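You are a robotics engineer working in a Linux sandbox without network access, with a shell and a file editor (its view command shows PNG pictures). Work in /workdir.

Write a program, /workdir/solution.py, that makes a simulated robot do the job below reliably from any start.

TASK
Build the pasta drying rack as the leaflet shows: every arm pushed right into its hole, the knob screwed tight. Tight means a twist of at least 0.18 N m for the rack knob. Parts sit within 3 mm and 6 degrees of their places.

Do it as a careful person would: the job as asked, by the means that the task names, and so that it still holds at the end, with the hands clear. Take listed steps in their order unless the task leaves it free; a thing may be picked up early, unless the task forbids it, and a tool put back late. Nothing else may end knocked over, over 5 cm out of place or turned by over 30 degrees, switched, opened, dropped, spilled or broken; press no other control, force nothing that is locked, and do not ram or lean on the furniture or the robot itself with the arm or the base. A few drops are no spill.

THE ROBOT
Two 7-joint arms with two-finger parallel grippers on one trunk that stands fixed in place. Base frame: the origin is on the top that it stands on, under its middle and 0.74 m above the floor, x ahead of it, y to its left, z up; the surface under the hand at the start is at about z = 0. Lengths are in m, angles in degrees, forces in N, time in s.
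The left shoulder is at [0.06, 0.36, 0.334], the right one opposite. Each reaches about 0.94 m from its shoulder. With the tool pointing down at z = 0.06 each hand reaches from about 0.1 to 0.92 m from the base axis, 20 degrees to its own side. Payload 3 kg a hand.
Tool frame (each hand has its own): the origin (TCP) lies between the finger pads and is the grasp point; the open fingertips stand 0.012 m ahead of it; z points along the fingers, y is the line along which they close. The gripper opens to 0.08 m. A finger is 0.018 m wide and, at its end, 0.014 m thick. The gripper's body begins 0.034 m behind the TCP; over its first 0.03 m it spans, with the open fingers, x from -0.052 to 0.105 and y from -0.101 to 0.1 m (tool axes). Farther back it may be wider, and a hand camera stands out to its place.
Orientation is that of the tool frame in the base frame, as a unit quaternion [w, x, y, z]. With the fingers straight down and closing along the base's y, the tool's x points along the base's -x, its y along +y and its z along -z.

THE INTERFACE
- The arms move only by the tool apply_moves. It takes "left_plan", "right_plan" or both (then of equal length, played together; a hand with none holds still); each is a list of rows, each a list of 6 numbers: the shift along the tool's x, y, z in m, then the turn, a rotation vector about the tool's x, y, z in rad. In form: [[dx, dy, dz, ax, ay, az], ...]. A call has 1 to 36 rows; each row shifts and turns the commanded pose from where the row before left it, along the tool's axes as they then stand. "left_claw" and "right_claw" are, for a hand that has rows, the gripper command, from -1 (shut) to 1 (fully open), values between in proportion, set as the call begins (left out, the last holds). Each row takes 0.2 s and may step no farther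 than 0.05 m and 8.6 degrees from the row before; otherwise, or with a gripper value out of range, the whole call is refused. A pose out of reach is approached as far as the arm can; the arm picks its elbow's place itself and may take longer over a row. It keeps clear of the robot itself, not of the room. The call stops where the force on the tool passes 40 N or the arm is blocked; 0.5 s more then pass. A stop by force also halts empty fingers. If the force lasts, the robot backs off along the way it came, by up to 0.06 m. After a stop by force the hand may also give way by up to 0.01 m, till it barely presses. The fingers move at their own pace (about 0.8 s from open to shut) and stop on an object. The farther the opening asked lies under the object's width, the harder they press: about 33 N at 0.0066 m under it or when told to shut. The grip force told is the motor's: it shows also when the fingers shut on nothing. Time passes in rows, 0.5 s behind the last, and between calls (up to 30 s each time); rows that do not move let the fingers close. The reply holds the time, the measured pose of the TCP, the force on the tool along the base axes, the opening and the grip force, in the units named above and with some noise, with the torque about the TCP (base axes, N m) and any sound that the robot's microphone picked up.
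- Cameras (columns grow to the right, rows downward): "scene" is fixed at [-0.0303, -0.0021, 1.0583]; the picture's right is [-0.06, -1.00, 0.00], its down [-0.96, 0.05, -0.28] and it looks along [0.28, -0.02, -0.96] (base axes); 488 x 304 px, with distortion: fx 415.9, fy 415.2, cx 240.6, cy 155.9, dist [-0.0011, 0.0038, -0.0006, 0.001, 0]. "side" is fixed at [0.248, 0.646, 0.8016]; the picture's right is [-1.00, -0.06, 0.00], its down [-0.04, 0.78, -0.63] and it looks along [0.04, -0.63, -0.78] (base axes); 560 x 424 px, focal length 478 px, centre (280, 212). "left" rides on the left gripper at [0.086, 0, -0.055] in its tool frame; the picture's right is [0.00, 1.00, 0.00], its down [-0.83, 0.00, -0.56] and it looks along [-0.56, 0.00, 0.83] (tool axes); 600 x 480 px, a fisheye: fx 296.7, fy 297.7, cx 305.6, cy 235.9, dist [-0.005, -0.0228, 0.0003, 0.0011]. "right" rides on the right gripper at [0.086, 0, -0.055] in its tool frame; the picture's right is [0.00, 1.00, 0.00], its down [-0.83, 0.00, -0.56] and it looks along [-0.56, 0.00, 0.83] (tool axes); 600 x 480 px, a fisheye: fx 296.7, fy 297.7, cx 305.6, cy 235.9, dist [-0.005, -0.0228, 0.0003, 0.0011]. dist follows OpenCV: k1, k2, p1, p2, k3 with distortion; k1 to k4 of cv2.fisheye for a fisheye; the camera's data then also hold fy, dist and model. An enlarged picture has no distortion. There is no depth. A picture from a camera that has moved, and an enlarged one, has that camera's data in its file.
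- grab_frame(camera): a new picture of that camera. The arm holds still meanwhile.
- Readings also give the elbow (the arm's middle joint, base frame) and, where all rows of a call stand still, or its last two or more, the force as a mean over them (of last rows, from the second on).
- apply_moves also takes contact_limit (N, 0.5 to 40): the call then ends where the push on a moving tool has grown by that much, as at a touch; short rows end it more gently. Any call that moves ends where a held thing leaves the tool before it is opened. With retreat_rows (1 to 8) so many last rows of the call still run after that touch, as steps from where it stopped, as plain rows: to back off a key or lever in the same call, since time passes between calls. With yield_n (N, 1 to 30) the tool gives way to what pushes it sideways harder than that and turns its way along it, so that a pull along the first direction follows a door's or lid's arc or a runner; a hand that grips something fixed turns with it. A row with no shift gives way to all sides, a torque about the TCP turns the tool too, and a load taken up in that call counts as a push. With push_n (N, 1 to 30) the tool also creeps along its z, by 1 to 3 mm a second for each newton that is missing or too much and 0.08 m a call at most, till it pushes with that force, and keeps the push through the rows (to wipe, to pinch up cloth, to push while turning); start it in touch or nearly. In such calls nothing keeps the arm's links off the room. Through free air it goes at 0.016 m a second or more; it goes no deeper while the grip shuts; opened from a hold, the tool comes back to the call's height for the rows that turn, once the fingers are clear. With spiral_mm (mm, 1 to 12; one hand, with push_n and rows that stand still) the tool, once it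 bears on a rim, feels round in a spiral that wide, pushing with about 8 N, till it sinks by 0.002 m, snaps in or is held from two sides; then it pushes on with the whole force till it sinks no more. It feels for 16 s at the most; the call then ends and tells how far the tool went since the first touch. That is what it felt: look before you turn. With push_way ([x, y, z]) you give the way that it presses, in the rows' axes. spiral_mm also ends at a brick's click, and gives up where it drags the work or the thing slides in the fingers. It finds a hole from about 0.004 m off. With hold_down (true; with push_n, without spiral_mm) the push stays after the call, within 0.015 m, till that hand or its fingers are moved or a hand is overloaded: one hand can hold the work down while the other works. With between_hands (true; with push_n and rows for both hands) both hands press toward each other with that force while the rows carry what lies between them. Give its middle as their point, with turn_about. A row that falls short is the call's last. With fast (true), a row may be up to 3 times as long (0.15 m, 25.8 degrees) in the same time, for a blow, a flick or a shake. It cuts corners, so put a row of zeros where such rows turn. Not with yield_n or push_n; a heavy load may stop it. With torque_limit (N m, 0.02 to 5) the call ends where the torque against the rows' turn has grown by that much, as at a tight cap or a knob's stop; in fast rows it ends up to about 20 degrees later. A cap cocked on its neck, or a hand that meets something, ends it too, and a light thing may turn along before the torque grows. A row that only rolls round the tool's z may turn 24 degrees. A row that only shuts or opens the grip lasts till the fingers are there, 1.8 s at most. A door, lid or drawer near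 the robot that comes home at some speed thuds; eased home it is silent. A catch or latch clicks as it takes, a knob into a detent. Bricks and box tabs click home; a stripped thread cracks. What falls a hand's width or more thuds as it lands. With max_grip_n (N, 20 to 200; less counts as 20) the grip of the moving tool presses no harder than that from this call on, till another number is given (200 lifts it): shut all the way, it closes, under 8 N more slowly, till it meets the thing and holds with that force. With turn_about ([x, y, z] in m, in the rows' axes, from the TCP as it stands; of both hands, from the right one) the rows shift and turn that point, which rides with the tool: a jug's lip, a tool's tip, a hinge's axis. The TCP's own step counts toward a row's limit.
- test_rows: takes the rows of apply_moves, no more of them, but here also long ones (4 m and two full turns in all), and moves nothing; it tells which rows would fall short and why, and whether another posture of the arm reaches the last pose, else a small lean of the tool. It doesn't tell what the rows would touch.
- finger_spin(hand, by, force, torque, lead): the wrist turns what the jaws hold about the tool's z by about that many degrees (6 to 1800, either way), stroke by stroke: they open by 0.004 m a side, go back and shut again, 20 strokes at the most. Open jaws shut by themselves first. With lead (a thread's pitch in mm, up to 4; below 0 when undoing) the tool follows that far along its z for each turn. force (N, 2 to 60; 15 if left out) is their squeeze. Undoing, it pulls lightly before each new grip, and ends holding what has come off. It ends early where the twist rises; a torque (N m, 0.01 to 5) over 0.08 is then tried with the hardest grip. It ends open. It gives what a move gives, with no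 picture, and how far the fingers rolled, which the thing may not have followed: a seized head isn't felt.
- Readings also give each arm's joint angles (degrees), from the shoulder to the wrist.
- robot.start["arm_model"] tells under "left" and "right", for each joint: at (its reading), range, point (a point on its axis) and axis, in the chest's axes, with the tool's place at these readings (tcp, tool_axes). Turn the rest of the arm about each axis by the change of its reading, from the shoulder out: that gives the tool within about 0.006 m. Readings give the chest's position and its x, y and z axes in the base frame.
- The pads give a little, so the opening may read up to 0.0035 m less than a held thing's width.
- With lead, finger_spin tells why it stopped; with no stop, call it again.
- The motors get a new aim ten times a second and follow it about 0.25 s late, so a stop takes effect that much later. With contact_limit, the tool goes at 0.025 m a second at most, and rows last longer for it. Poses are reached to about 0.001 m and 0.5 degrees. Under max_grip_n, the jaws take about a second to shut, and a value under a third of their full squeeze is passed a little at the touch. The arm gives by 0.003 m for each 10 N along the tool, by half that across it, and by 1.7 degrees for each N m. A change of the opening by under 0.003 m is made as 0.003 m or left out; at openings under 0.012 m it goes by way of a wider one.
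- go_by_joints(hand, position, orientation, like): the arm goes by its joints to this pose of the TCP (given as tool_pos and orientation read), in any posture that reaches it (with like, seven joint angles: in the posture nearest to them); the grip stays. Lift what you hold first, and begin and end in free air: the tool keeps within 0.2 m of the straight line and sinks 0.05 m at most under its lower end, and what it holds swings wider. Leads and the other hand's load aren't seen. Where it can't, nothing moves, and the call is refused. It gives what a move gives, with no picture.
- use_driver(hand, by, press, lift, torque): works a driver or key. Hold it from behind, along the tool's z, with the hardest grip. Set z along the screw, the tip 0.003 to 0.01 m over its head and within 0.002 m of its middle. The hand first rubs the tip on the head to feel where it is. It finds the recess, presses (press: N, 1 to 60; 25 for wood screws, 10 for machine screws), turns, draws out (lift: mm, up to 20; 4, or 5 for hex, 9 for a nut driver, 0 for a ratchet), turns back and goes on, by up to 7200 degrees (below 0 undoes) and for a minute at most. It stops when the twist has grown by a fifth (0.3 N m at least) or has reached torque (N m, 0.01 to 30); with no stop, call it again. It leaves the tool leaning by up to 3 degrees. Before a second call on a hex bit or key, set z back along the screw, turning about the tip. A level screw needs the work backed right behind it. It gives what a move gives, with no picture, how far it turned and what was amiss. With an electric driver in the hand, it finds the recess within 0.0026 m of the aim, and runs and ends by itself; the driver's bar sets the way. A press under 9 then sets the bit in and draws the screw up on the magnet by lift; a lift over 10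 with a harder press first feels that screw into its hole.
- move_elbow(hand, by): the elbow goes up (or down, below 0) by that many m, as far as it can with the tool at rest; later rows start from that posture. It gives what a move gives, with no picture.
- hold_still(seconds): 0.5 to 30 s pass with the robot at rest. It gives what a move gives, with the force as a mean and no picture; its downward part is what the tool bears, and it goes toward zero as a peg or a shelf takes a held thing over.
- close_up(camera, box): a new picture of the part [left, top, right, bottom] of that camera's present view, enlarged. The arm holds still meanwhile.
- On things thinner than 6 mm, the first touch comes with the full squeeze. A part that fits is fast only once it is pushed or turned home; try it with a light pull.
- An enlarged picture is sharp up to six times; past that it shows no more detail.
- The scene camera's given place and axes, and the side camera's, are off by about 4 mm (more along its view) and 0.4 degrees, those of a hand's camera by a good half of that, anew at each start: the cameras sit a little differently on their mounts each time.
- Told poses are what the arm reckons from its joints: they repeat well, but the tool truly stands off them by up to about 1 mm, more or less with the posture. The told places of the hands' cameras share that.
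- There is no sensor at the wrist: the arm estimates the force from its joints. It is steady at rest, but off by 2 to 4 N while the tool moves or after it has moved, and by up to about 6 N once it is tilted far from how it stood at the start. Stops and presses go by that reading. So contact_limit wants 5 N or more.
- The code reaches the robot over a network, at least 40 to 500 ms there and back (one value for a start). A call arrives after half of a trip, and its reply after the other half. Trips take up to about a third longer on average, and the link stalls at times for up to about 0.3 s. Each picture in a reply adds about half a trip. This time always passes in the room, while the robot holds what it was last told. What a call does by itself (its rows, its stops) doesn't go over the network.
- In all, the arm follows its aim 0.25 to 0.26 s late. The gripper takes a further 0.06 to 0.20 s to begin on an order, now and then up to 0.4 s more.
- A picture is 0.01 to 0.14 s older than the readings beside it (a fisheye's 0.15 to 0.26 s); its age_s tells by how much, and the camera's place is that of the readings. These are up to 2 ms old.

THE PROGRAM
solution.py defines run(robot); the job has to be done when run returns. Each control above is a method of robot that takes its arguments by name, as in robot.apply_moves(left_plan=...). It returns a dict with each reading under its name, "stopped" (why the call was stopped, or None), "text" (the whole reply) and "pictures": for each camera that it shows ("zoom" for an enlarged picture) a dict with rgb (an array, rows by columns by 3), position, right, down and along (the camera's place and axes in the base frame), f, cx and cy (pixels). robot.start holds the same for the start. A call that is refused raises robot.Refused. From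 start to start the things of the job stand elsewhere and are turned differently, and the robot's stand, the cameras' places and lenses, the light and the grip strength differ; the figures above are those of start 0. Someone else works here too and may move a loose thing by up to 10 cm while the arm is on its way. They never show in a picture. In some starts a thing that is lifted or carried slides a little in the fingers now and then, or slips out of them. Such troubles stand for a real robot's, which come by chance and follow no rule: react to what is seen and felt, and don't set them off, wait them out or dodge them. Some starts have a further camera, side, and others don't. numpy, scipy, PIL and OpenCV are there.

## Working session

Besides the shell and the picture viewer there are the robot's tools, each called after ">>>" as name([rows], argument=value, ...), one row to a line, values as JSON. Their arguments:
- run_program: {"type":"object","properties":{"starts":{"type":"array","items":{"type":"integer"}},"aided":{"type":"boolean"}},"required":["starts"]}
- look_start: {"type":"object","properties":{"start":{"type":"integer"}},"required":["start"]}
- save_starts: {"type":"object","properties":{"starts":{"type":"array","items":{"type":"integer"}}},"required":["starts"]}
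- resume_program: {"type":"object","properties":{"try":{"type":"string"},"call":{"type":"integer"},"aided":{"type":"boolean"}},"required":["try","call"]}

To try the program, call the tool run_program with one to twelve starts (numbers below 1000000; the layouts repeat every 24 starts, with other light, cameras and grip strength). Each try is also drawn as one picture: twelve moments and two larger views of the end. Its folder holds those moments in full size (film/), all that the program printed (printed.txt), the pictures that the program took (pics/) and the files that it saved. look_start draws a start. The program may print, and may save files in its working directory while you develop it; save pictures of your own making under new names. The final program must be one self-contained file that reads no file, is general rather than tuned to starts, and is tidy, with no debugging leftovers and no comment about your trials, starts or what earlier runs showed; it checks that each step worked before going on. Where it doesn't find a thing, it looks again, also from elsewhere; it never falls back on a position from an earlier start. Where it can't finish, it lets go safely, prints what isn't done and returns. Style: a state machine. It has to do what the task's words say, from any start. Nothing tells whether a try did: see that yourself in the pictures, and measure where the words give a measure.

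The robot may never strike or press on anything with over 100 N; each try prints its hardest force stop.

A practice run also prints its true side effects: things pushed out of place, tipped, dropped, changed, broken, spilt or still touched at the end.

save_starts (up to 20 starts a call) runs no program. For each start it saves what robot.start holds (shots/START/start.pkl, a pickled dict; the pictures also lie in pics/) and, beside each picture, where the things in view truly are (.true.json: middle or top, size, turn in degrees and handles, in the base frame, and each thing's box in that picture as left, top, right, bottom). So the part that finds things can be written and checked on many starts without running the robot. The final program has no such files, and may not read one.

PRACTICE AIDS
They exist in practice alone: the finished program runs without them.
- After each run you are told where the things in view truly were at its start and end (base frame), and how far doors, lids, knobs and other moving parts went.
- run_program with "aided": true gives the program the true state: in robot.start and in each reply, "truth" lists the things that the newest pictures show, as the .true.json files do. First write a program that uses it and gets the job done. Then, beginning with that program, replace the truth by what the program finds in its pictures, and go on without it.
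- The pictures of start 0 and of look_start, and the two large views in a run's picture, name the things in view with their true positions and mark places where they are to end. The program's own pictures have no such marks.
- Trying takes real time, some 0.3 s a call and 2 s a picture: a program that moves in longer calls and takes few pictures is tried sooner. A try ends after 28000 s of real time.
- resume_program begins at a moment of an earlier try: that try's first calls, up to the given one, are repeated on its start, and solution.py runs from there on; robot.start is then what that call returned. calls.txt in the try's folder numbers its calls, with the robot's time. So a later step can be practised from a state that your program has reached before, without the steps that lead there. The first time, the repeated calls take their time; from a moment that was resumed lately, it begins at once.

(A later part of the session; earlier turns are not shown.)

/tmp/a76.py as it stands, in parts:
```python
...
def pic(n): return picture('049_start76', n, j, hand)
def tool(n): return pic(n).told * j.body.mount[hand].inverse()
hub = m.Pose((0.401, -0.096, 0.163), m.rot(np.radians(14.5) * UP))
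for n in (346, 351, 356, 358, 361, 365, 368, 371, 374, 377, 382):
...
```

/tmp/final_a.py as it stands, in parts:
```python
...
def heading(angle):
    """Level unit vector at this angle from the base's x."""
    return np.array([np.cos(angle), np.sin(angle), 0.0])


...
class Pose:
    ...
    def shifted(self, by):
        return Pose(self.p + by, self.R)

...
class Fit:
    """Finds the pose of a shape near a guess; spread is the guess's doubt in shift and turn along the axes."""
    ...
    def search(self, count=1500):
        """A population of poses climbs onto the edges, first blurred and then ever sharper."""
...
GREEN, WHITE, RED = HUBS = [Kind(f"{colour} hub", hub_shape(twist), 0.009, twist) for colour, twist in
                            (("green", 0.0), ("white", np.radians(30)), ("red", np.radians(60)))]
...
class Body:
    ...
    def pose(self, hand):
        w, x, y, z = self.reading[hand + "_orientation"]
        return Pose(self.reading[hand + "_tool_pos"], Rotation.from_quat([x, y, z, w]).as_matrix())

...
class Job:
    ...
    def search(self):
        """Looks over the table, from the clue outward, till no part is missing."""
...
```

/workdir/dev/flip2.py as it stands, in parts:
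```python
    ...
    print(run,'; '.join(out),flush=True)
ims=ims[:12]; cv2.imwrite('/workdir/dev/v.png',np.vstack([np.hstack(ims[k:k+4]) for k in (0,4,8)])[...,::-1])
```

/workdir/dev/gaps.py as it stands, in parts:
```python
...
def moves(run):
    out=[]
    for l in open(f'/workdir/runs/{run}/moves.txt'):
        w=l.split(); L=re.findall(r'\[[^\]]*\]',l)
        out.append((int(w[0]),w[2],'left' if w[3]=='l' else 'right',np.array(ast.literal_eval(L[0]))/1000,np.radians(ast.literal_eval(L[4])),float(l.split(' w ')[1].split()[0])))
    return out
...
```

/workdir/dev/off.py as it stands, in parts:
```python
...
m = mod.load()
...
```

```bash
cd /workdir && cat >> /tmp/a76.py <<'E'
ims = []
for n in (320, 333, 356, 382, 388, 396):
    p = pic(n)
    fits = [m.Fit([p], m.GREEN.rough, hub.shifted(d * m.heading(np.radians(15))), (0.006, 0.006, 0.002, 0.02, 0.02, 0), hub.R).search() for d in np.arange(-0.05, 0.02, 0.01)]
    f = max(fits, key=lambda f: f.quality); print(n, mm(f.pose.p), round(f.quality, 2))
print(open('/workdir/runs/049_start76/pics/356_zoom.json').read()[:600])
E
./py /tmp/a76.py | tail -22
```

```text
346 tool [361.8, -325.7, 98.4] z [ 0.35  0.   -0.94] r 233.0 bearing 80.3 0.1 
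351 tool [360.9, -328.0, 99.6] z [ 0.33 -0.   -0.94] r 235.4 bearing 80.2 89.6 grip [1.3, 1.5, 6.1] [ 0.942  0.004 -0.335] 0.8 tip [436.7, -327.4, 93.2] tip r 234.1
356 tool [209.5, -85.0, 250.0] z [ 0.34  0.09 -0.94] r 191.8 bearing -3.3 15.4 hub [401.5, -99.7, 162.9] [-0.5  0.1 -2.3] 0.18 0.92
358 tool [263.9, -133.9, 209.2] z [ 0.34  0.09 -0.94] r 142.2 bearing 15.5 15.5 grip [1.1, 1.5, 6.1] [ 0.944  0.003 -0.331] 0.77 tip [336.9, -112.3, 204.8] tip r 66.1
361 tool [262.9, -135.3, 170.2] z [ 0.35  0.1  -0.93] r 143.6 bearing 15.9 15.1 hub [402.4, -96.1, 163.9] [ 1.5  1.6 -1.1] 0.44 0.59
365 tool [263.0, -134.5, 170.2] z [ 0.35  0.1  -0.93] r 143.3 bearing 15.6 15.6 grip [1.1, 1.5, 6.2] [ 0.944  0.002 -0.33 ] 0.8 tip [336.0, -112.7, 166.6] tip r 67.1
368 tool [263.9, -134.9, 170.1] z [ 0.35  0.09 -0.93] r 142.5 bearing 15.8 15.1 hub [402.2, -95.5, 163.4] [1.1 0.8 0.9] 0.48 0.57
371 tool [265.3, -134.7, 170.1] z [ 0.35  0.1  -0.93] r 141.2 bearing 15.9 15.7 grip [1.1, 1.5, 6.2] [ 0.944  0.001 -0.33 ] 0.82 tip [338.2, -112.8, 166.4] tip r 65.0
374 tool [263.6, -135.1, 170.5] z [ 0.32  0.09 -0.94] r 142.9 bearing 15.9 15.6 hub [399.4, -94.9, 162.6] [ 0.8  0.7 -0.1] 0.31 0.62
377 tool [267.9, -133.3, 171.1] z [ 0.32  0.09 -0.94] r 138.3 bearing 15.7 15.6 hub [399.4, -95.6, 162.5] [ 0.7  0.4 -0.9] 0.31 0.6
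382 tool [210.1, -87.1, 251.6] z [ 0.33  0.09 -0.94] r 191.1 bearing -2.7 15.2 hub [401.0, -99.4, 163.1] [-0.8  0.1  1.1] 0.18 0.91
320 [369.0, -102.6, 163.3] 0.84
333 [368.9, -102.5, 163.9] 0.82
356 [368.6, -104.1, 163.2] 0.8
382 [368.9, -104.0, 163.2] 0.79
388 [370.3, -105.2, 163.4] 0.88
396 [368.5, -103.7, 163.4] 0.87
{"position": [0.1138, -0.1105, 0.2708], "right": [-0.2639, 0.9645, -0.0069], "down": [0.5533, 0.1572, 0.8181], "along": [0.7901, 0.212, -0.5752], "f": 1581.7, "cx": 677.5, "cy": -34.7, "age_s": 0.172}
```

```bash
cd /workdir && sed -i 's/hub = m.Pose((0.401, -0.096, 0.163)/hub = m.Pose((0.3688, -0.104, 0.163)/; /^ims = \[\]/,$d' /tmp/a76.py && ./py /tmp/a76.py && ./py - <<'P'
import cv2, numpy as np, glob
ims = []
for n in (361, 368, 374, 377):
    im = cv2.imread(glob.glob(f'/workdir/runs/049_start76/pics/{n:03d}_*.png')[0]); im = (255 * (im / 255.0) ** 0.6).astype(np.uint8)
    h = im.shape[0]; im = cv2.resize(im[int(h*.15):int(h*.75), int(h*.2):int(h*.8)], (450, 450)); cv2.putText(im, str(n), (3, 18), 0, 0.6, (0, 255, 255), 2); ims.append(im)
cv2.imwrite('/workdir/dev/v.png', np.hstack(ims))
P
```

```text
346 tool [361.8, -325.7, 98.4] z [ 0.35  0.   -0.94] r 221.8 bearing 88.2 0.1 
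351 tool [360.9, -328.0, 99.6] z [ 0.33 -0.   -0.94] r 224.1 bearing 88.0 89.6 grip [1.3, 1.5, 6.1] [ 0.942  0.004 -0.335] 0.8 tip [436.7, -327.4, 93.2] tip r 233.4
356 tool [209.5, -85.0, 250.0] z [ 0.34  0.09 -0.94] r 160.4 bearing -6.8 15.4 hub [368.4, -104.1, 163.3] [1.7 1.6 0.4] 0.67 1.0
358 tool [263.9, -133.9, 209.2] z [ 0.34  0.09 -0.94] r 109.0 bearing 15.9 15.5 grip [1.1, 1.5, 6.1] [ 0.944  0.003 -0.331] 0.77 tip [336.9, -112.3, 204.8] tip r 32.9
361 tool [262.9, -135.3, 170.2] z [ 0.35  0.1  -0.93] r 110.4 bearing 16.5 15.1 hub [368.6, -104.4, 163.3] [ 1.7  1.3 -0.7] 0.6 0.49
365 tool [263.0, -134.5, 170.2] z [ 0.35  0.1  -0.93] r 110.1 bearing 16.1 15.6 grip [1.1, 1.5, 6.2] [ 0.944  0.002 -0.33 ] 0.8 tip [336.0, -112.7, 166.6] tip r 34.0
368 tool [263.9, -134.9, 170.1] z [ 0.35  0.09 -0.93] r 109.4 bearing 16.4 15.1 hub [368.2, -105.0, 163.0] [ 1.   0.3 -0.1] 0.59 0.48
371 tool [265.3, -134.7, 170.1] z [ 0.35  0.1  -0.93] r 108.0 bearing 16.5 15.7 grip [1.1, 1.5, 6.2] [ 0.944  0.001 -0.33 ] 0.82 tip [338.2, -112.8, 166.4] tip r 31.8
374 tool [263.6, -135.1, 170.5] z [ 0.32  0.09 -0.94] r 109.7 bearing 16.5 15.6 hub [367.9, -104.6, 162.7] [0.5 0.1 0.3] 0.72 0.53
377 tool [267.9, -133.3, 171.1] z [ 0.32  0.09 -0.94] r 105.1 bearing 16.2 15.6 hub [368.2, -104.1, 162.7] [ 0.7 -0.1  0.4] 0.66 0.58
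382 tool [210.1, -87.1, 251.6] z [ 0.33  0.09 -0.94] r 159.6 bearing -6.1 15.2 hub [368.8, -104.0, 163.2] [1.5 1.  0.2] 0.69 1.0
```

View /workdir/dev/v.png

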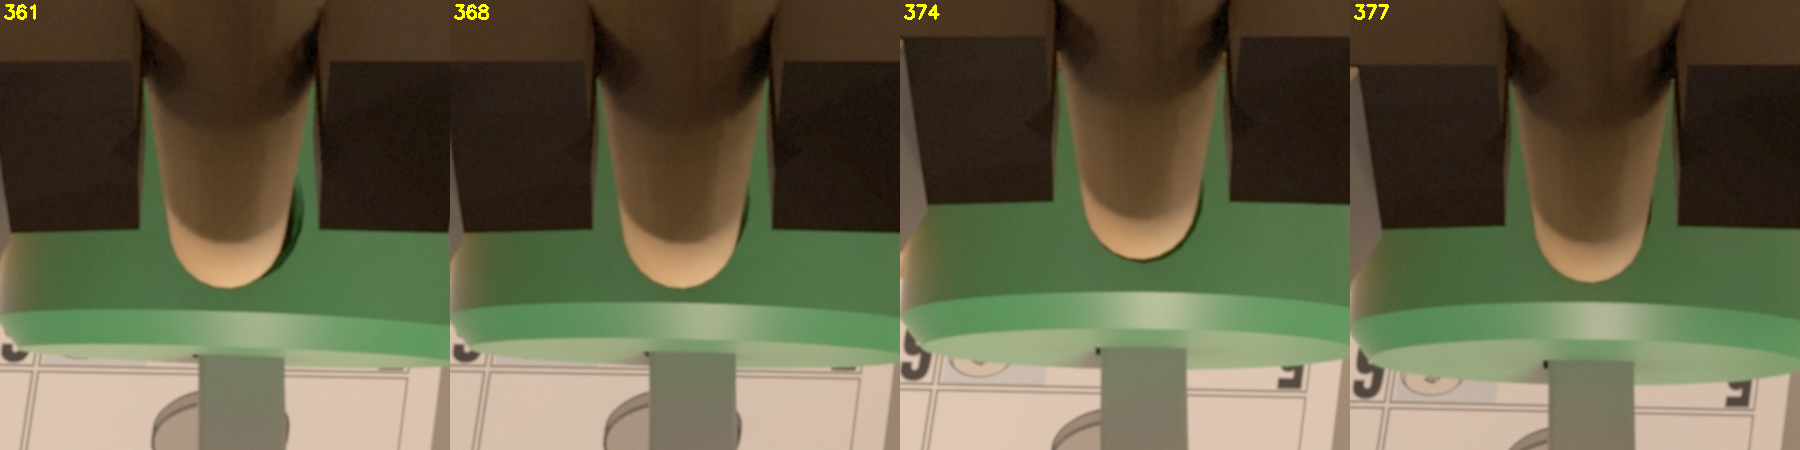

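```bash
cd /workdir && sed -n 214,238p runs/050_start80/log.txt | cut -c7-200; grep -E "^(37[4-9]|38[0-9]|39[0-9]|42[0-9]|43[0-5]) " runs/050_start80/moves.txt | cut -c1-190
```

```text
 561.1 c357   enter True F [0.4, 0.4, 0.0]
 564.4 c359   pressed [4.3, 1.5, 0.2] -0.3
 568.1 c363   fit hub q0.75 s0.88 p[289.0, -113.6, 211.8] d[0.6, -0.3, 0.9] [-1.4, 1.7, -0.2] yaw-23.4 
 568.1 c364   fit arm q0.81 s0.84 p[301.1, -112.2, 210.6] d[-0.2, 0.1, 0.2] [0.4, -1.1, -0.0] yaw6.9 
 568.1 c364   arm (2, 0) True 
 568.1 c364 INSERT -> CHOOSE 
 568.1 c364 CHOOSE -> PICK arm [334.7, -411.7, 21.6] right INSERT (2, 1) score 0.35 q[-73.0, -42.0, 86.0, 171.0, 76.0, 43.0, -62.0]
 577.5 c368   at right 0.24 [334.4, -411.3, 100.4] dq 4.0
 577.5 c369   fit lying q0.96 s1.00 p[334.4, -410.1, 22.7] d[1.2, 1.6, 0.2] [-0.2, -1.1, 0.0] yaw-177.7 
 582.1 c371   feel left 0.3 F [-0.7, 1.0, 2.1] off [0.1, -0.2, -0.3]
 583.3 c372   shut 0.0108
 585.3 c374   fit grip q0.87 s0.94 p[334.0, -410.7, 99.3] d[-0.1, -1.1, -1.5] [-0.0, 1.3, -0.2] yaw-39.9 
 585.3 c374 PICK -> INSERT 
 593.6 c378   at right 0.51 [335.5, 4.3, 342.2] dq 1.0
 593.6 c379   fit hub q0.77 s0.85 p[288.8, -113.1, 211.8] d[-0.4, 0.4, 0.9] [-1.5, 1.8, -0.4] yaw-23.6 
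 595.5 c381   fit grip q0.84 s0.91 p[277.3, -6.4, 248.8] d[-0.2, 1.1, 3.4] [-0.0, 0.6, -0.1] yaw-119.6 
 596.9 c383   fit peep q0.85 s0.46 p[288.5, -112.9, 212.0] d[-0.3, 0.1, 0.2] [0.0, 0.0, -0.1] yaw-23.7 
 601.2 c384   enter False F [-0.4, 7.8, 0.3]
 602.6 c386   fit grip q0.77 s0.91 p[276.2, -8.4, 210.8] d[0.1, -0.5, 0.6] [0.0, 0.2, 0.2] yaw-98.6 
 604.9 c389   fit peep q0.57 s0.56 p[288.3, -113.4, 211.9] d[-0.4, -0.5, 0.1] [0.1, -0.1, -1.8] yaw-25.4 
 609.2 c390   enter False F [-1.9, 7.7, 1.7]
 610.8 c392   fit grip q0.77 s0.91 p[276.2, -8.2, 211.0] d[0.0, 0.2, -0.0] [-0.0, -0.1, -0.1] yaw33.7 
 613.1 c395   fit peep q0.47 s0.57 p[288.0, -113.6, 211.8] d[-0.6, -0.8, -0.0] [0.0, -0.0, 0.1] yaw-23.5 
 617.4 c396   enter False F [0.6, 7.2, 1.2]
 619.0 c398   fit grip q0.73 s0.91 p[276.5, -7.9, 213.5] d[-0.2, -0.2, 0.3] [-0.0, -0.1, -0.1] yaw69.8 
375 588.6 go_by r 0 [434.0, -175.3, 225.2] [-0.029, 0.319, 0.945, 0.06] F [-1.2, 0.1, 0.0] M [0.0, -0.34, -0.05] w 0.0108 q [-47.9, -41.3, 71.5, 147.9, 55.7, 61.1, 21.5] 
376 591.3 go_by r 0 [335.7, 4.2, 402.7] [0.007, 0.661, 0.751, -0.007] F [0.5, 1.9, -1.5] M [-0.14, 0.08, -0.21] w 0.0108 q [-26.6, -48.0, 60.6, 124.1, 39.3, 86.2, 102.6] 
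377 592.4 go_by r 0 [336.0, 4.0, 341.7] [0.007, 0.665, 0.747, -0.007] F [0.6, 2.0, 0.3] M [-0.11, 0.14, -0.04] w 0.0108 q [-25.6, -47.0, 65.7, 130.9, 41.9, 77.7, 102.8] 
378 593.6 apply r 3 [335.5, 4.3, 342.2] [0.008, 0.661, 0.75, -0.012] F [-1.4, 1.0, 0.7] M [-0.02, -0.01, -0.06] w 0.0108 q [-25.8, -46.7, 65.8, 130.5, 41.4, 78.1, 102.6] 
380 595.5 apply r 5 [276.9, -6.0, 254.8] [0.011, 0.665, 0.747, -0.007] F [1.5, 0.2, 2.1] M [-0.01, 0.27, 0.25] w 0.0108 q [-16.4, -51.7, 71.0, 144.4, 50.9, 69.3, 103.6] 
382 596.9 apply r 3 [275.7, -4.9, 217.7] [0.012, 0.665, 0.747, -0.011] F [0.7, 1.0, 1.1] M [-0.08, 0.13, 0.07] w 0.0108 q [-18.7, -49.8, 77.0, 145.9, 53.8, 64.4, 103.0] 
384 601.2 apply r 17 [276.3, -13.3, 218.5] [0.013, 0.663, 0.749, -0.015] F [-0.4, 7.8, 0.3] M [-0.15, 0.26, -0.13] w 0.0108 q [-17.9, -49.9, 76.0, 146.9, 53.3, 64.7, 102.2] 
385 602.6 apply r 4 [276.4, -8.0, 217.4] [0.011, 0.664, 0.748, -0.01] F [-0.3, 0.2, -0.8] M [-0.14, -0.19, 0.07] w 0.0108 q [-18.4, -49.6, 76.7, 146.4, 53.9, 64.0, 102.6] 
387 603.9 apply r 2 [275.6, -5.1, 218.0] [0.011, 0.664, 0.748, -0.015] F [0.4, 1.0, -0.6] M [-0.19, -0.19, -0.02] w 0.0108 q [-19.1, -50.2, 77.1, 145.6, 54.0, 65.3, 102.7] 
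388 604.9 apply r 2 [276.5, -5.5, 219.2] [0.016, 0.664, 0.748, -0.013] F [-0.2, 0.4, -0.6] M [-0.1, -0.21, 0.01] w 0.0108 q [-19.0, -50.5, 77.1, 145.6, 53.7, 65.2, 102.8] 
390 609.2 apply r 17 [278.0, -13.3, 218.6] [0.016, 0.663, 0.748, -0.013] F [-1.9, 7.7, 1.7] M [-0.32, 0.16, -0.13] w 0.0108 q [-18.5, -50.6, 76.3, 146.6, 53.6, 64.9, 102.1] 
391 610.8 apply r 5 [276.2, -7.8, 217.6] [0.012, 0.664, 0.748, -0.014] F [1.0, 1.0, 0.3] M [-0.01, 0.12, -0.19] w 0.0108 q [-18.8, -50.0, 76.9, 146.0, 53.8, 65.0, 102.5] 
393 612.1 apply r 2 [276.4, -5.4, 220.4] [0.012, 0.664, 0.748, -0.014] F [-0.2, 1.2, 0.4] M [-0.12, -0.2, -0.28] w 0.0108 q [-18.9, -50.0, 76.7, 145.5, 53.5, 65.3, 102.8] 
394 613.1 apply r 2 [275.7, -5.1, 221.4] [0.012, 0.664, 0.748, -0.014] F [0.1, 1.5, 0.6] M [-0.16, -0.25, -0.3] w 0.0108 q [-18.7, -50.1, 76.5, 145.5, 53.4, 65.5, 102.9] 
396 617.4 apply r 17 [277.3, -13.7, 221.4] [0.012, 0.662, 0.749, -0.01] F [0.6, 7.2, 1.2] M [-0.38, 0.32, -0.07] w 0.0108 q [-17.7, -50.3, 75.4, 147.0, 53.6, 64.8, 101.8] 
397 619.0 apply r 5 [276.7, -7.3, 220.3] [0.013, 0.663, 0.748, -0.015] F [-0.1, -0.1, 1.5] M [0.0, -0.16, 0.11] w 0.0108 q [-18.7, -49.9, 76.5, 145.8, 53.3, 65.1, 102.7] 
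399 620.3 apply r 2 [275.1, -5.3, 216.1] [0.012, 0.663, 0.748, -0.011] F [-1.1, 1.6, 1.4] M [-0.05, -0.09, 0.01] w 0.0108 q [-18.5, -49.7, 77.2, 146.1, 54.1, 64.1, 102.7] 
420 649.1 apply r 5 [274.2, -7.0, 256.2] [-0.007, 0.664, 0.748, 0.005] F [1.2, 0.6, 0.8] M [0.14, 0.16, 0.08] w 0.0108 q [-14.8, -51.2, 69.4, 145.7, 52.4, 68.6, 102.6] 
422 650.6 apply r 3 [275.1, -7.2, 216.3] [-0.006, 0.664, 0.748, 0.0] F [-1.1, 1.2, 0.0] M [-0.17, -0.07, 0.07] w 0.0108 q [-17.6, -48.7, 76.1, 147.3, 55.7, 63.0, 101.5] 
423 651.6 apply r 2 [275.7, -5.8, 217.1] [-0.007, 0.664, 0.748, 0.005] F [-1.0, 1.1, -0.7] M [-0.24, -0.27, -0.1] w 0.0108 q [-17.5, -48.7, 76.0, 147.3, 56.0, 62.7, 101.4] 
425 655.9 apply r 17 [276.6, -14.6, 216.8] [-0.005, 0.663, 0.748, 0.005] F [0.5, 6.9, 1.6] M [-0.07, 0.07, 0.01] w 0.0108 q [-17.0, -49.7, 75.1, 148.5, 56.5, 63.2, 100.1] 
426 657.5 apply r 5 [275.0, -8.1, 215.8] [-0.006, 0.664, 0.748, 0.004] F [-1.4, 1.5, 1.1] M [-0.27, -0.3, 0.01] w 0.0108 q [-17.4, -49.4, 76.0, 147.7, 56.6, 63.0, 100.9] 
428 658.8 apply r 2 [274.9, -6.4, 215.7] [-0.016, 0.667, 0.745, 0.01] F [0.0, -0.4, 1.6] M [-0.08, -0.1, -0.04] w 0.0108 q [-17.3, -48.8, 75.8, 147.9, 57.6, 62.6, 100.7] 
429 659.8 apply r 2 [275.5, -6.6, 215.1] [-0.012, 0.664, 0.748, 0.01] F [-0.6, 1.0, 2.0] M [-0.13, -0.24, 0.1] w 0.0108 q [-17.3, -48.9, 76.0, 147.9, 57.5, 62.3, 100.4] 
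431 664.1 apply r 17 [275.1, -16.1, 214.2] [-0.012, 0.664, 0.748, 0.01] F [-1.0, 2.3, 0.1] M [-0.35, -0.15, 0.11] w 0.0108 q [-16.3, -49.2, 74.9, 149.4, 57.5, 62.1, 99.7] 
433 666.4 apply r 7 [277.2, -27.8, 215.5] [-0.016, 0.667, 0.745, 0.01] F [-0.1, 2.6, 0.6] M [-0.05, 0.19, -0.04] w 0.0108 q [-15.4, -49.2, 73.1, 150.9, 57.3, 62.4, 98.8] 
434 667.4 apply r 2 [276.8, -28.0, 215.5] [-0.017, 0.666, 0.745, 0.01] F [-0.3, 4.4, 0.2] M [-0.07, 0.16, -0.04] w 0.0108 q [-15.3, -49.2, 73.0, 151.0, 57.4, 62.4, 98.7] 
435 668.4 apply r 2 [276.9, -28.0, 215.6] [-0.017, 0.667, 0.745, 0.01] F [-0.3, 6.5, -0.3] M [-0.06, 0.19, -0.01] w 0.0108 q [-15.3, -49.2, 73.0, 151.0, 57.5, 62.3, 98.7] 
```

```bash
cd /workdir && ./py dev/show.py 050_start80 400 'f0374*' 'f0379*' 'f0381*' 'f0383*' 'f0386*' 'f0389*' 'f0395*' 'f0401*' 'f0406*' 'f0424*' 'f0427*' 'f0430*'; cat dev/show.py
```

```text
from fitvis import *
import sys,glob
d=sys.argv[1]; size=int(sys.argv[2]); ims=[];L=[]
for a in sys.argv[3:]:
    for f in sorted(glob.glob(f'/workdir/runs/{d}/{a}')):
        im=cv2.imread(f)[...,::-1]
        parts=[im[:,k:k+600] for k in range(0,im.shape[1],600)] if f.endswith('jpg') and '/f0' in f or '/f1' in f else [im]
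        ims+=parts; L+=[f.split('/')[-1][:22]]*len(parts)
sheet(ims,min(len(ims),max(1,1500//size)),size=size,labels=L)
```

View /workdir/dev/v.png

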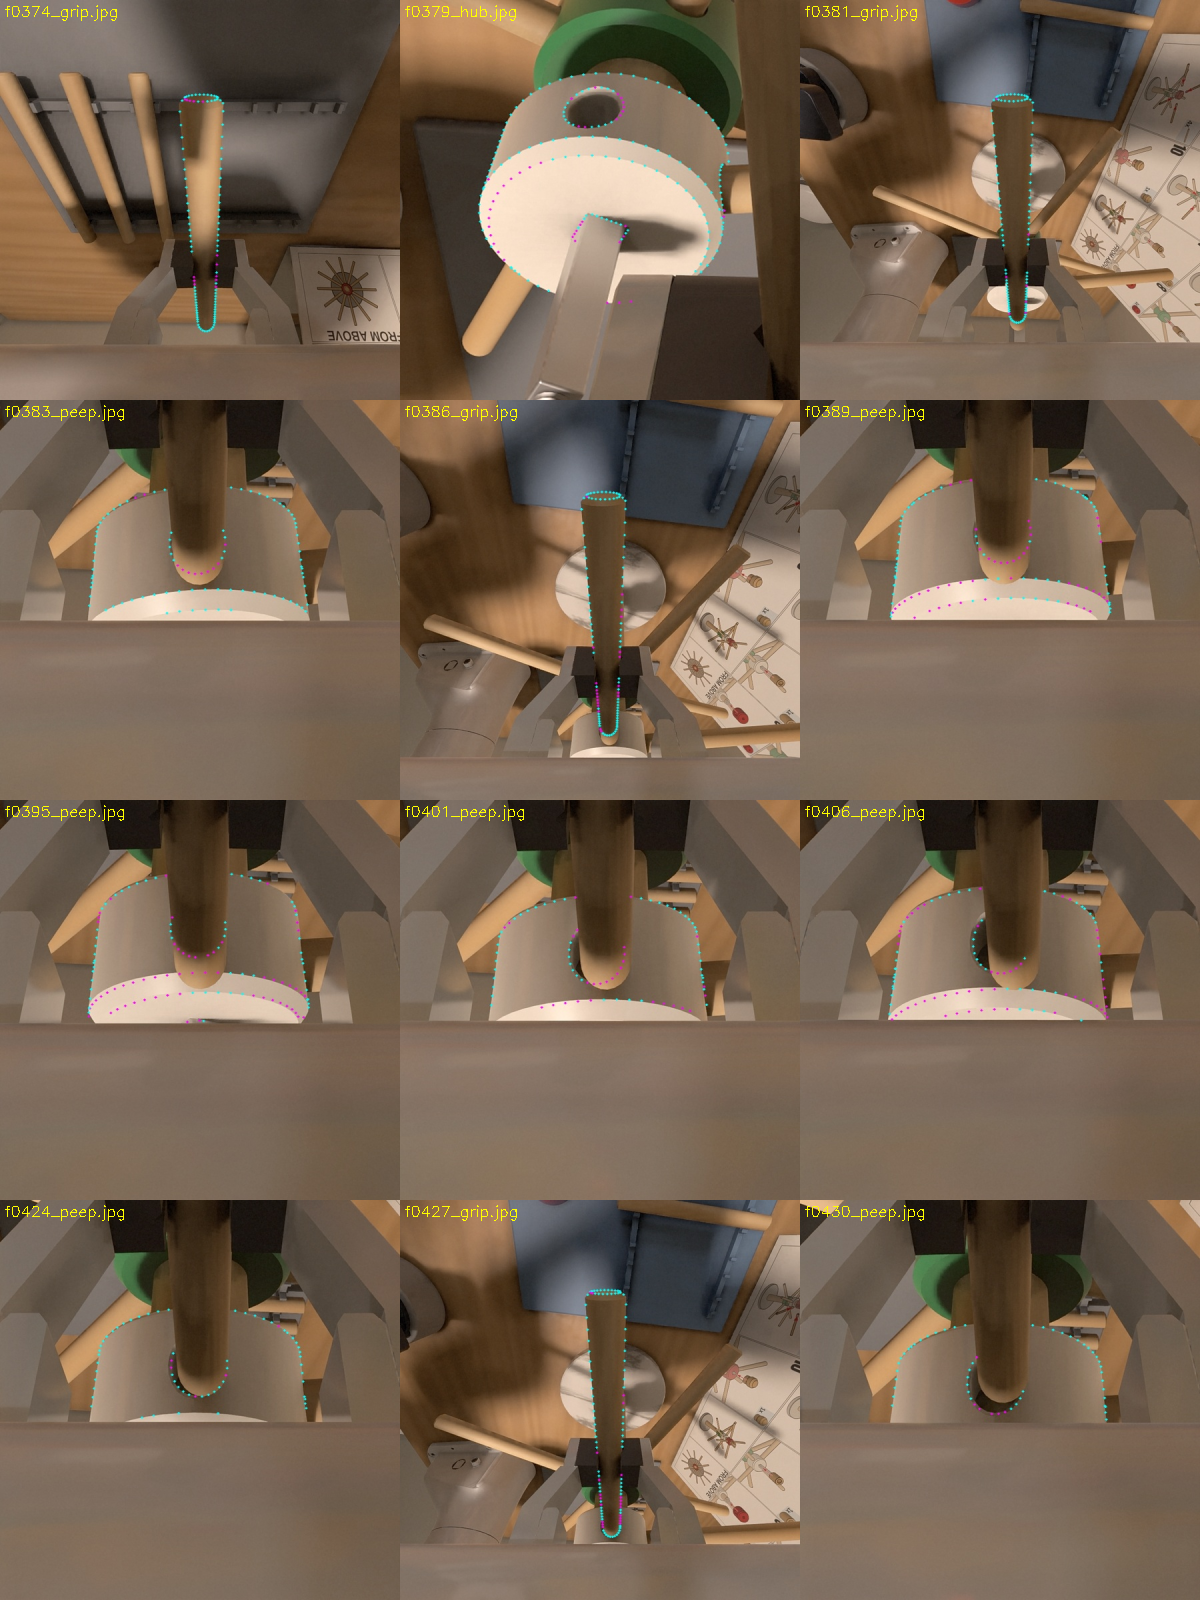

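```bash
cd /workdir && cat > dev/g4.py <<'E'
"""per insertion: changes of the grip estimate and the entries"""
import glob, re, sys, numpy as np
n = bad = 0
for run in sys.argv[1:]:
  for d in sorted(glob.glob(f'/workdir/runs/{run}_start*')):
    cur = None
    for l in open(d + '/log.txt'):
        if 'CHOOSE -> PICK arm' in l and 'INSERT' in l: cur = []; c = l.split()[2]
        elif cur is not None and 'fit grip' in l:
            m = re.search(r'(c\d+) +fit grip q([\d.]+).* d\[(.*?)\] \[(.*?)\]', l); t = eval('[' + m[3] + ']'); r = eval('[' + m[4] + ']')
            cur.append((m[1], float(m[2]), t[0], t[2], r[1]))
        elif cur is not None and ' enter ' in l: cur.append('T' if 'True' in l else 'F')
        elif cur is not None and ('INSERT ->' in l or 'SETBACK' in l):
            fits = [x for x in cur if isinstance(x, tuple)]; n += 1; bad += 'F' in cur
            if 'F' in cur or any(abs(f[3]) > 1.6 or abs(f[4]) > 1.2 for f in fits[1:]):
                print(d[-11:], ' '.join(x if isinstance(x, str) else f'{x[0]}:q{x[1]}({x[2]},{x[3]},{x[4]})' for x in cur[:7]))
            cur = None
print(n, bad)
E
./py dev/g4.py 045 050
```

```text
045_start57 c590:q0.85(-0.3,0.6,-0.2) c597:q0.77(1.9,3.1,0.2) T
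045_start65 c384:q0.85(-0.2,-0.1,-0.0) c390:q0.78(-0.6,1.6,0.9) F c395:q0.78(-0.0,-1.0,-2.1) T
050_start70 c323:q0.87(-0.9,0.0,0.5) c329:q0.82(0.9,0.3,-0.2) F c335:q0.8(-0.1,-0.6,-0.6) T
050_start76 c258:q0.72(-0.1,-1.4,0.0) c267:q0.73(-0.9,-0.1,0.0) F c272:q0.73(0.2,0.3,-0.0) T
050_start80 c374:q0.87(-0.1,-1.5,1.3) c381:q0.84(-0.2,3.4,0.6) F c386:q0.77(0.1,0.6,0.2) F c392:q0.77(0.0,-0.0,-0.1) F
050_start80 c573:q0.9(-0.3,-0.7,1.1) c582:q0.74(0.6,-0.0,-1.7) T
181 4
```

```bash
cd /workdir && grep -h SETBACK runs/03[0-9]_*/log.txt runs/04[0-5]_*/log.txt runs/050_*/log.txt | sed 's/.*SETBACK //' | cut -c1-60 | sort | uniq -c | sort -rn | head -30; grep -l "not in its hole" runs/*/log.txt; echo; ./py - <<'P'
import glob, re, numpy as np
# advance of the wriggle rows (17-row calls) in the logged runs
adv = []
for f in sorted(glob.glob('/workdir/runs/045*/moves.txt') + glob.glob('/workdir/runs/050*/moves.txt') + glob.glob('/workdir/runs/043*/moves.txt')):
    prev = None
    for l in open(f):
        w = l.split(); p = np.array(eval(re.search(r'\[.*?\]', l)[0]))
        if w[2] == 'apply' and w[4] == '17' and prev is not None and abs(p[2] - prev[2]) < 4 and 150 < p[2] < 275: adv.append((round(np.linalg.norm((p - prev)[:2]), 1), f[14:26], w[0]))
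        prev = p
adv.sort(); print(len(adv), adv[:14], np.percentile([a[0] for a in adv], [5, 50, 95]))
P
```

```text
     21 choose the next arm can't be reached
     16 search no green hub is to be found
     12 search no red hub is to be found
     12 choose the next green hub can't be reached
     10 pick the hand met something at the white hub
      9 pick the green hub is not where it was
      9 insert the arm doesn't find its hole
      7 move_stand out of reach
      5 tighten no free path
      5 pick the spacer is not where it was
      5 calibrate out of reach
      4 search no spacer is to be found
      4 push out of reach
      4 pick the white hub slipped out
      3 search no knob is to be found
      3 pick the hand met something at the green hub
      3 pick the green hub slipped out
      3 choose the next spacer can't be reached
      3 choose the next knob can't be reached
      2 thread the stand is not where it was
      2 screw the arm fell short
      2 pick the red hub slipped out
      2 pick the knob is not where it was
      2 pick the hand met something at the spacer
      2 pick the hand met something at the red hub
      2 pick the fingers missed the arm
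      2 pick the arm slipped out
      2 insert the arm fell short
      2 insert out of reach
      1 thread the spacer slipped out
runs/030_start19/log.txt

325 [(np.float64(7.1), '045_start61/', '206'), (np.float64(7.6), '050_start80/', '407'), (np.float64(7.7), '050_start70/', '333'), (np.float64(7.9), '043_start50/', '417'), (np.float64(7.9), '050_start80/', '390'), (np.float64(8.1), '043_start52/', '282'), (np.float64(8.1), '045_start59/', '340'), (np.float64(8.1), '050_start76/', '270'), (np.float64(8.2), '043_start49/', '182'), (np.float64(8.3), '045_start57/', '184'), (np.float64(8.3), '045_start66/', '169'), (np.float64(8.4), '043_start55/', '400'), (np.float64(8.4), '043_start55/', '436'), (np.float64(8.4), '043_start75/', '637')] [ 8.5 10.2 11.7]
```

```bash
cd /workdir && cat > solution.py <<'E'
import numpy as np
from scipy.spatial.transform import Rotation
def run(robot):
    r = robot.start
    h = min(('left', 'right'), key=lambda h: r[h + '_tool_pos'][2])
    def show(tag, r): print(tag, r[h + '_tool_pos'], r[h + '_orientation'], 'F', r[h + '_force'], 'M', r[h + '_moment'], 'w', r[h + '_width'], (r.get('stopped') or '')[:70])
    def truth():
        t = robot.grab_frame(camera=h)['truth']; print([(x['centre'], x['yaw'], x['tilt']) for x in t if 'arm' in x['name'] and abs(x['centre'][0] - 0.275) < 0.06 and x['centre'][1] < -0.2])
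    def go(rows, **k):
        r = robot.apply_moves(**{h + '_plan': rows}, **k); return r
    show(h, r); truth()
    show('down', go([[0, 0, 0.02, 0, 0, 0]] * 2))
    show('feel', go([[0, 0, 0.003, 0, 0, 0]] * 13, contact_limit=7))
    show('back', go([[0, 0, -0.001, 0, 0, 0], [0] * 6]))
    show('shut', go([[0] * 6], **{h + '_claw': -1})); truth()
    show('lift', go([[0, 0, -0.004, 0, 0, 0]] * 5 + [[0] * 6])); truth()
    show('lift', go([[0, 0, -0.015, 0, 0, 0]] * 4 + [[0] * 6])); truth()
    for k in range(2): show('shake', go([[0, 0.03, 0, 0, 0, 0], [0, -0.03, 0, 0, 0, 0]] * 2))
    truth()
E
```

```text
(no output)
```

>>> resume_program(try="049_start76", call=373, aided=true)

```text
start 76: the program ran to its end; ended at 661 s after 13 calls; force stops 0; side effects: none; picture: runs/051_start76/film.png
truly, at the start (base frame, m): pasta rack stand middle [0.294, -0.133, 0.141], turned -167.0 degrees; green rack hub middle [0.225, 0.026, 0.021], turned 159.0 degrees; rack arm middle [0.39, 0.24, 0.024], turned 0.0 degrees; rack arm middle [0.39, -0.325, 0.024], turned 0.0 degrees; rack arm middle [0.39, 0.2, 0.024], turned 0.0 degrees; rack arm middle [0.39, -0.365, 0.024], turned 0.0 degrees; rack spacer middle [0.348, -0.283, 0.017], turned -74.0 degrees; white rack hub middle [0.084, 0.212, 0.013], turned 151.0 degrees; rack arm middle [0.39, 0.16, 0.024], turned 0.0 degrees; rack arm middle [0.39, -0.405, 0.024], turned 0.0 degrees; rack arm middle [0.39, 0.12, 0.024], turned 0.0 degrees; rack arm middle [0.39, -0.445, 0.024], turned 0.0 degrees; rack spacer middle [0.284, -0.269, 0.011], turned -2.0 degrees; red rack hub middle [0.106, 0.108, 0.013], turned -64.0 degrees; rack arm middle [0.39, 0.08, 0.024], turned 0.0 degrees;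 rack arm middle [0.39, -0.485, 0.024], turned 0.0 degrees
truly, at the end (base frame, m): pasta rack stand middle [0.37, -0.103, 0.141], turned -165.0 degrees; green rack hub middle [0.37, -0.103, 0.164], turned -165.0 degrees; rack arm middle [0.39, 0.241, 0.024], turned 0.0 degrees; rack arm middle [0.275, -0.278, 0.006], turned 3.0 degrees; rack arm middle [0.39, 0.201, 0.024], turned 0.0 degrees; rack arm middle [0.39, -0.365, 0.024], turned 0.0 degrees; rack spacer middle [0.432, -0.61, 0.011], turned -30.0 degrees; white rack hub middle [0.084, 0.212, 0.013], turned 151.0 degrees; rack arm middle [0.39, 0.161, 0.024], turned 0.0 degrees; rack arm middle [0.39, -0.405, 0.024], turned 0.0 degrees; rack arm middle [0.39, 0.121, 0.024], turned 0.0 degrees; rack arm middle [0.39, -0.445, 0.024], turned 0.0 degrees; rack spacer middle [0.512, 0.368, 0.011], turned 44.0 degrees; red rack hub middle [0.106, 0.108, 0.013], turned -64.0 degrees; rack arm middle [0.454, -0.077, 0.159], turned 18.0 degrees; rack arm middle [0.39, -0.485, 0.024], turned 0.0 degrees
left [0.276, -0.2731, 0.096] [0.008, -0.03, 1.0, -0.001] F [1.1, 1.3, -1.0] M [-0.1, 0.16, -0.1] w 0.028 
[([0.275, -0.277, 0.006], 3.0, 71)]
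down [0.275, -0.2737, 0.0553] [0.008, -0.03, 1.0, -0.001] F [1.4, 0.8, -0.6] M [0.02, 0.33, -0.14] w 0.028 
feel [0.277, -0.2733, 0.0209] [0.008, -0.03, 1.0, -0.001] F [1.7, 1.3, 1.1] M [-0.06, 0.32, 0.01] w 0.028 stopped in row 13 (left hand): the force on the tool changed by as muc
back [0.2759, -0.2727, 0.0218] [0.008, -0.03, 1.0, -0.001] F [1.1, 1.3, -0.1] M [0.01, 0.28, -0.01] w 0.028 
shut [0.2761, -0.2738, 0.0249] [0.007, -0.03, 1.0, -0.002] F [0.8, 1.0, 5.9] M [-0.04, 0.38, -0.03] w 0.0 
[([0.275, -0.276, 0.006], 3.0, 57)]
lift [0.2753, -0.2736, 0.0416] [0.008, -0.03, 1.0, -0.001] F [0.8, 0.4, 0.1] M [-0.07, 0.19, -0.18] w 0.0 
[([0.275, -0.278, 0.006], 3.0, 37)]
lift [0.2752, -0.2735, 0.1017] [0.008, -0.03, 1.0, -0.001] F [2.3, 1.5, -0.9] M [-0.12, 0.32, -0.09] w 0.0 
[([0.275, -0.278, 0.006], 3.0, 37)]
shake [0.2748, -0.2738, 0.1019] [0.007, -0.03, 1.0, 0.001] F [1.2, 1.3, -0.2] M [-0.13, 0.27, 0.02] w 0.0 
shake [0.275, -0.2734, 0.1015] [0.007, -0.03, 1.0, 0.001] F [1.3, 1.6, -0.9] M [-0.3, 0.23, -0.11] w 0.0 
[([0.275, -0.278, 0.006], 3.0, 37)]
```

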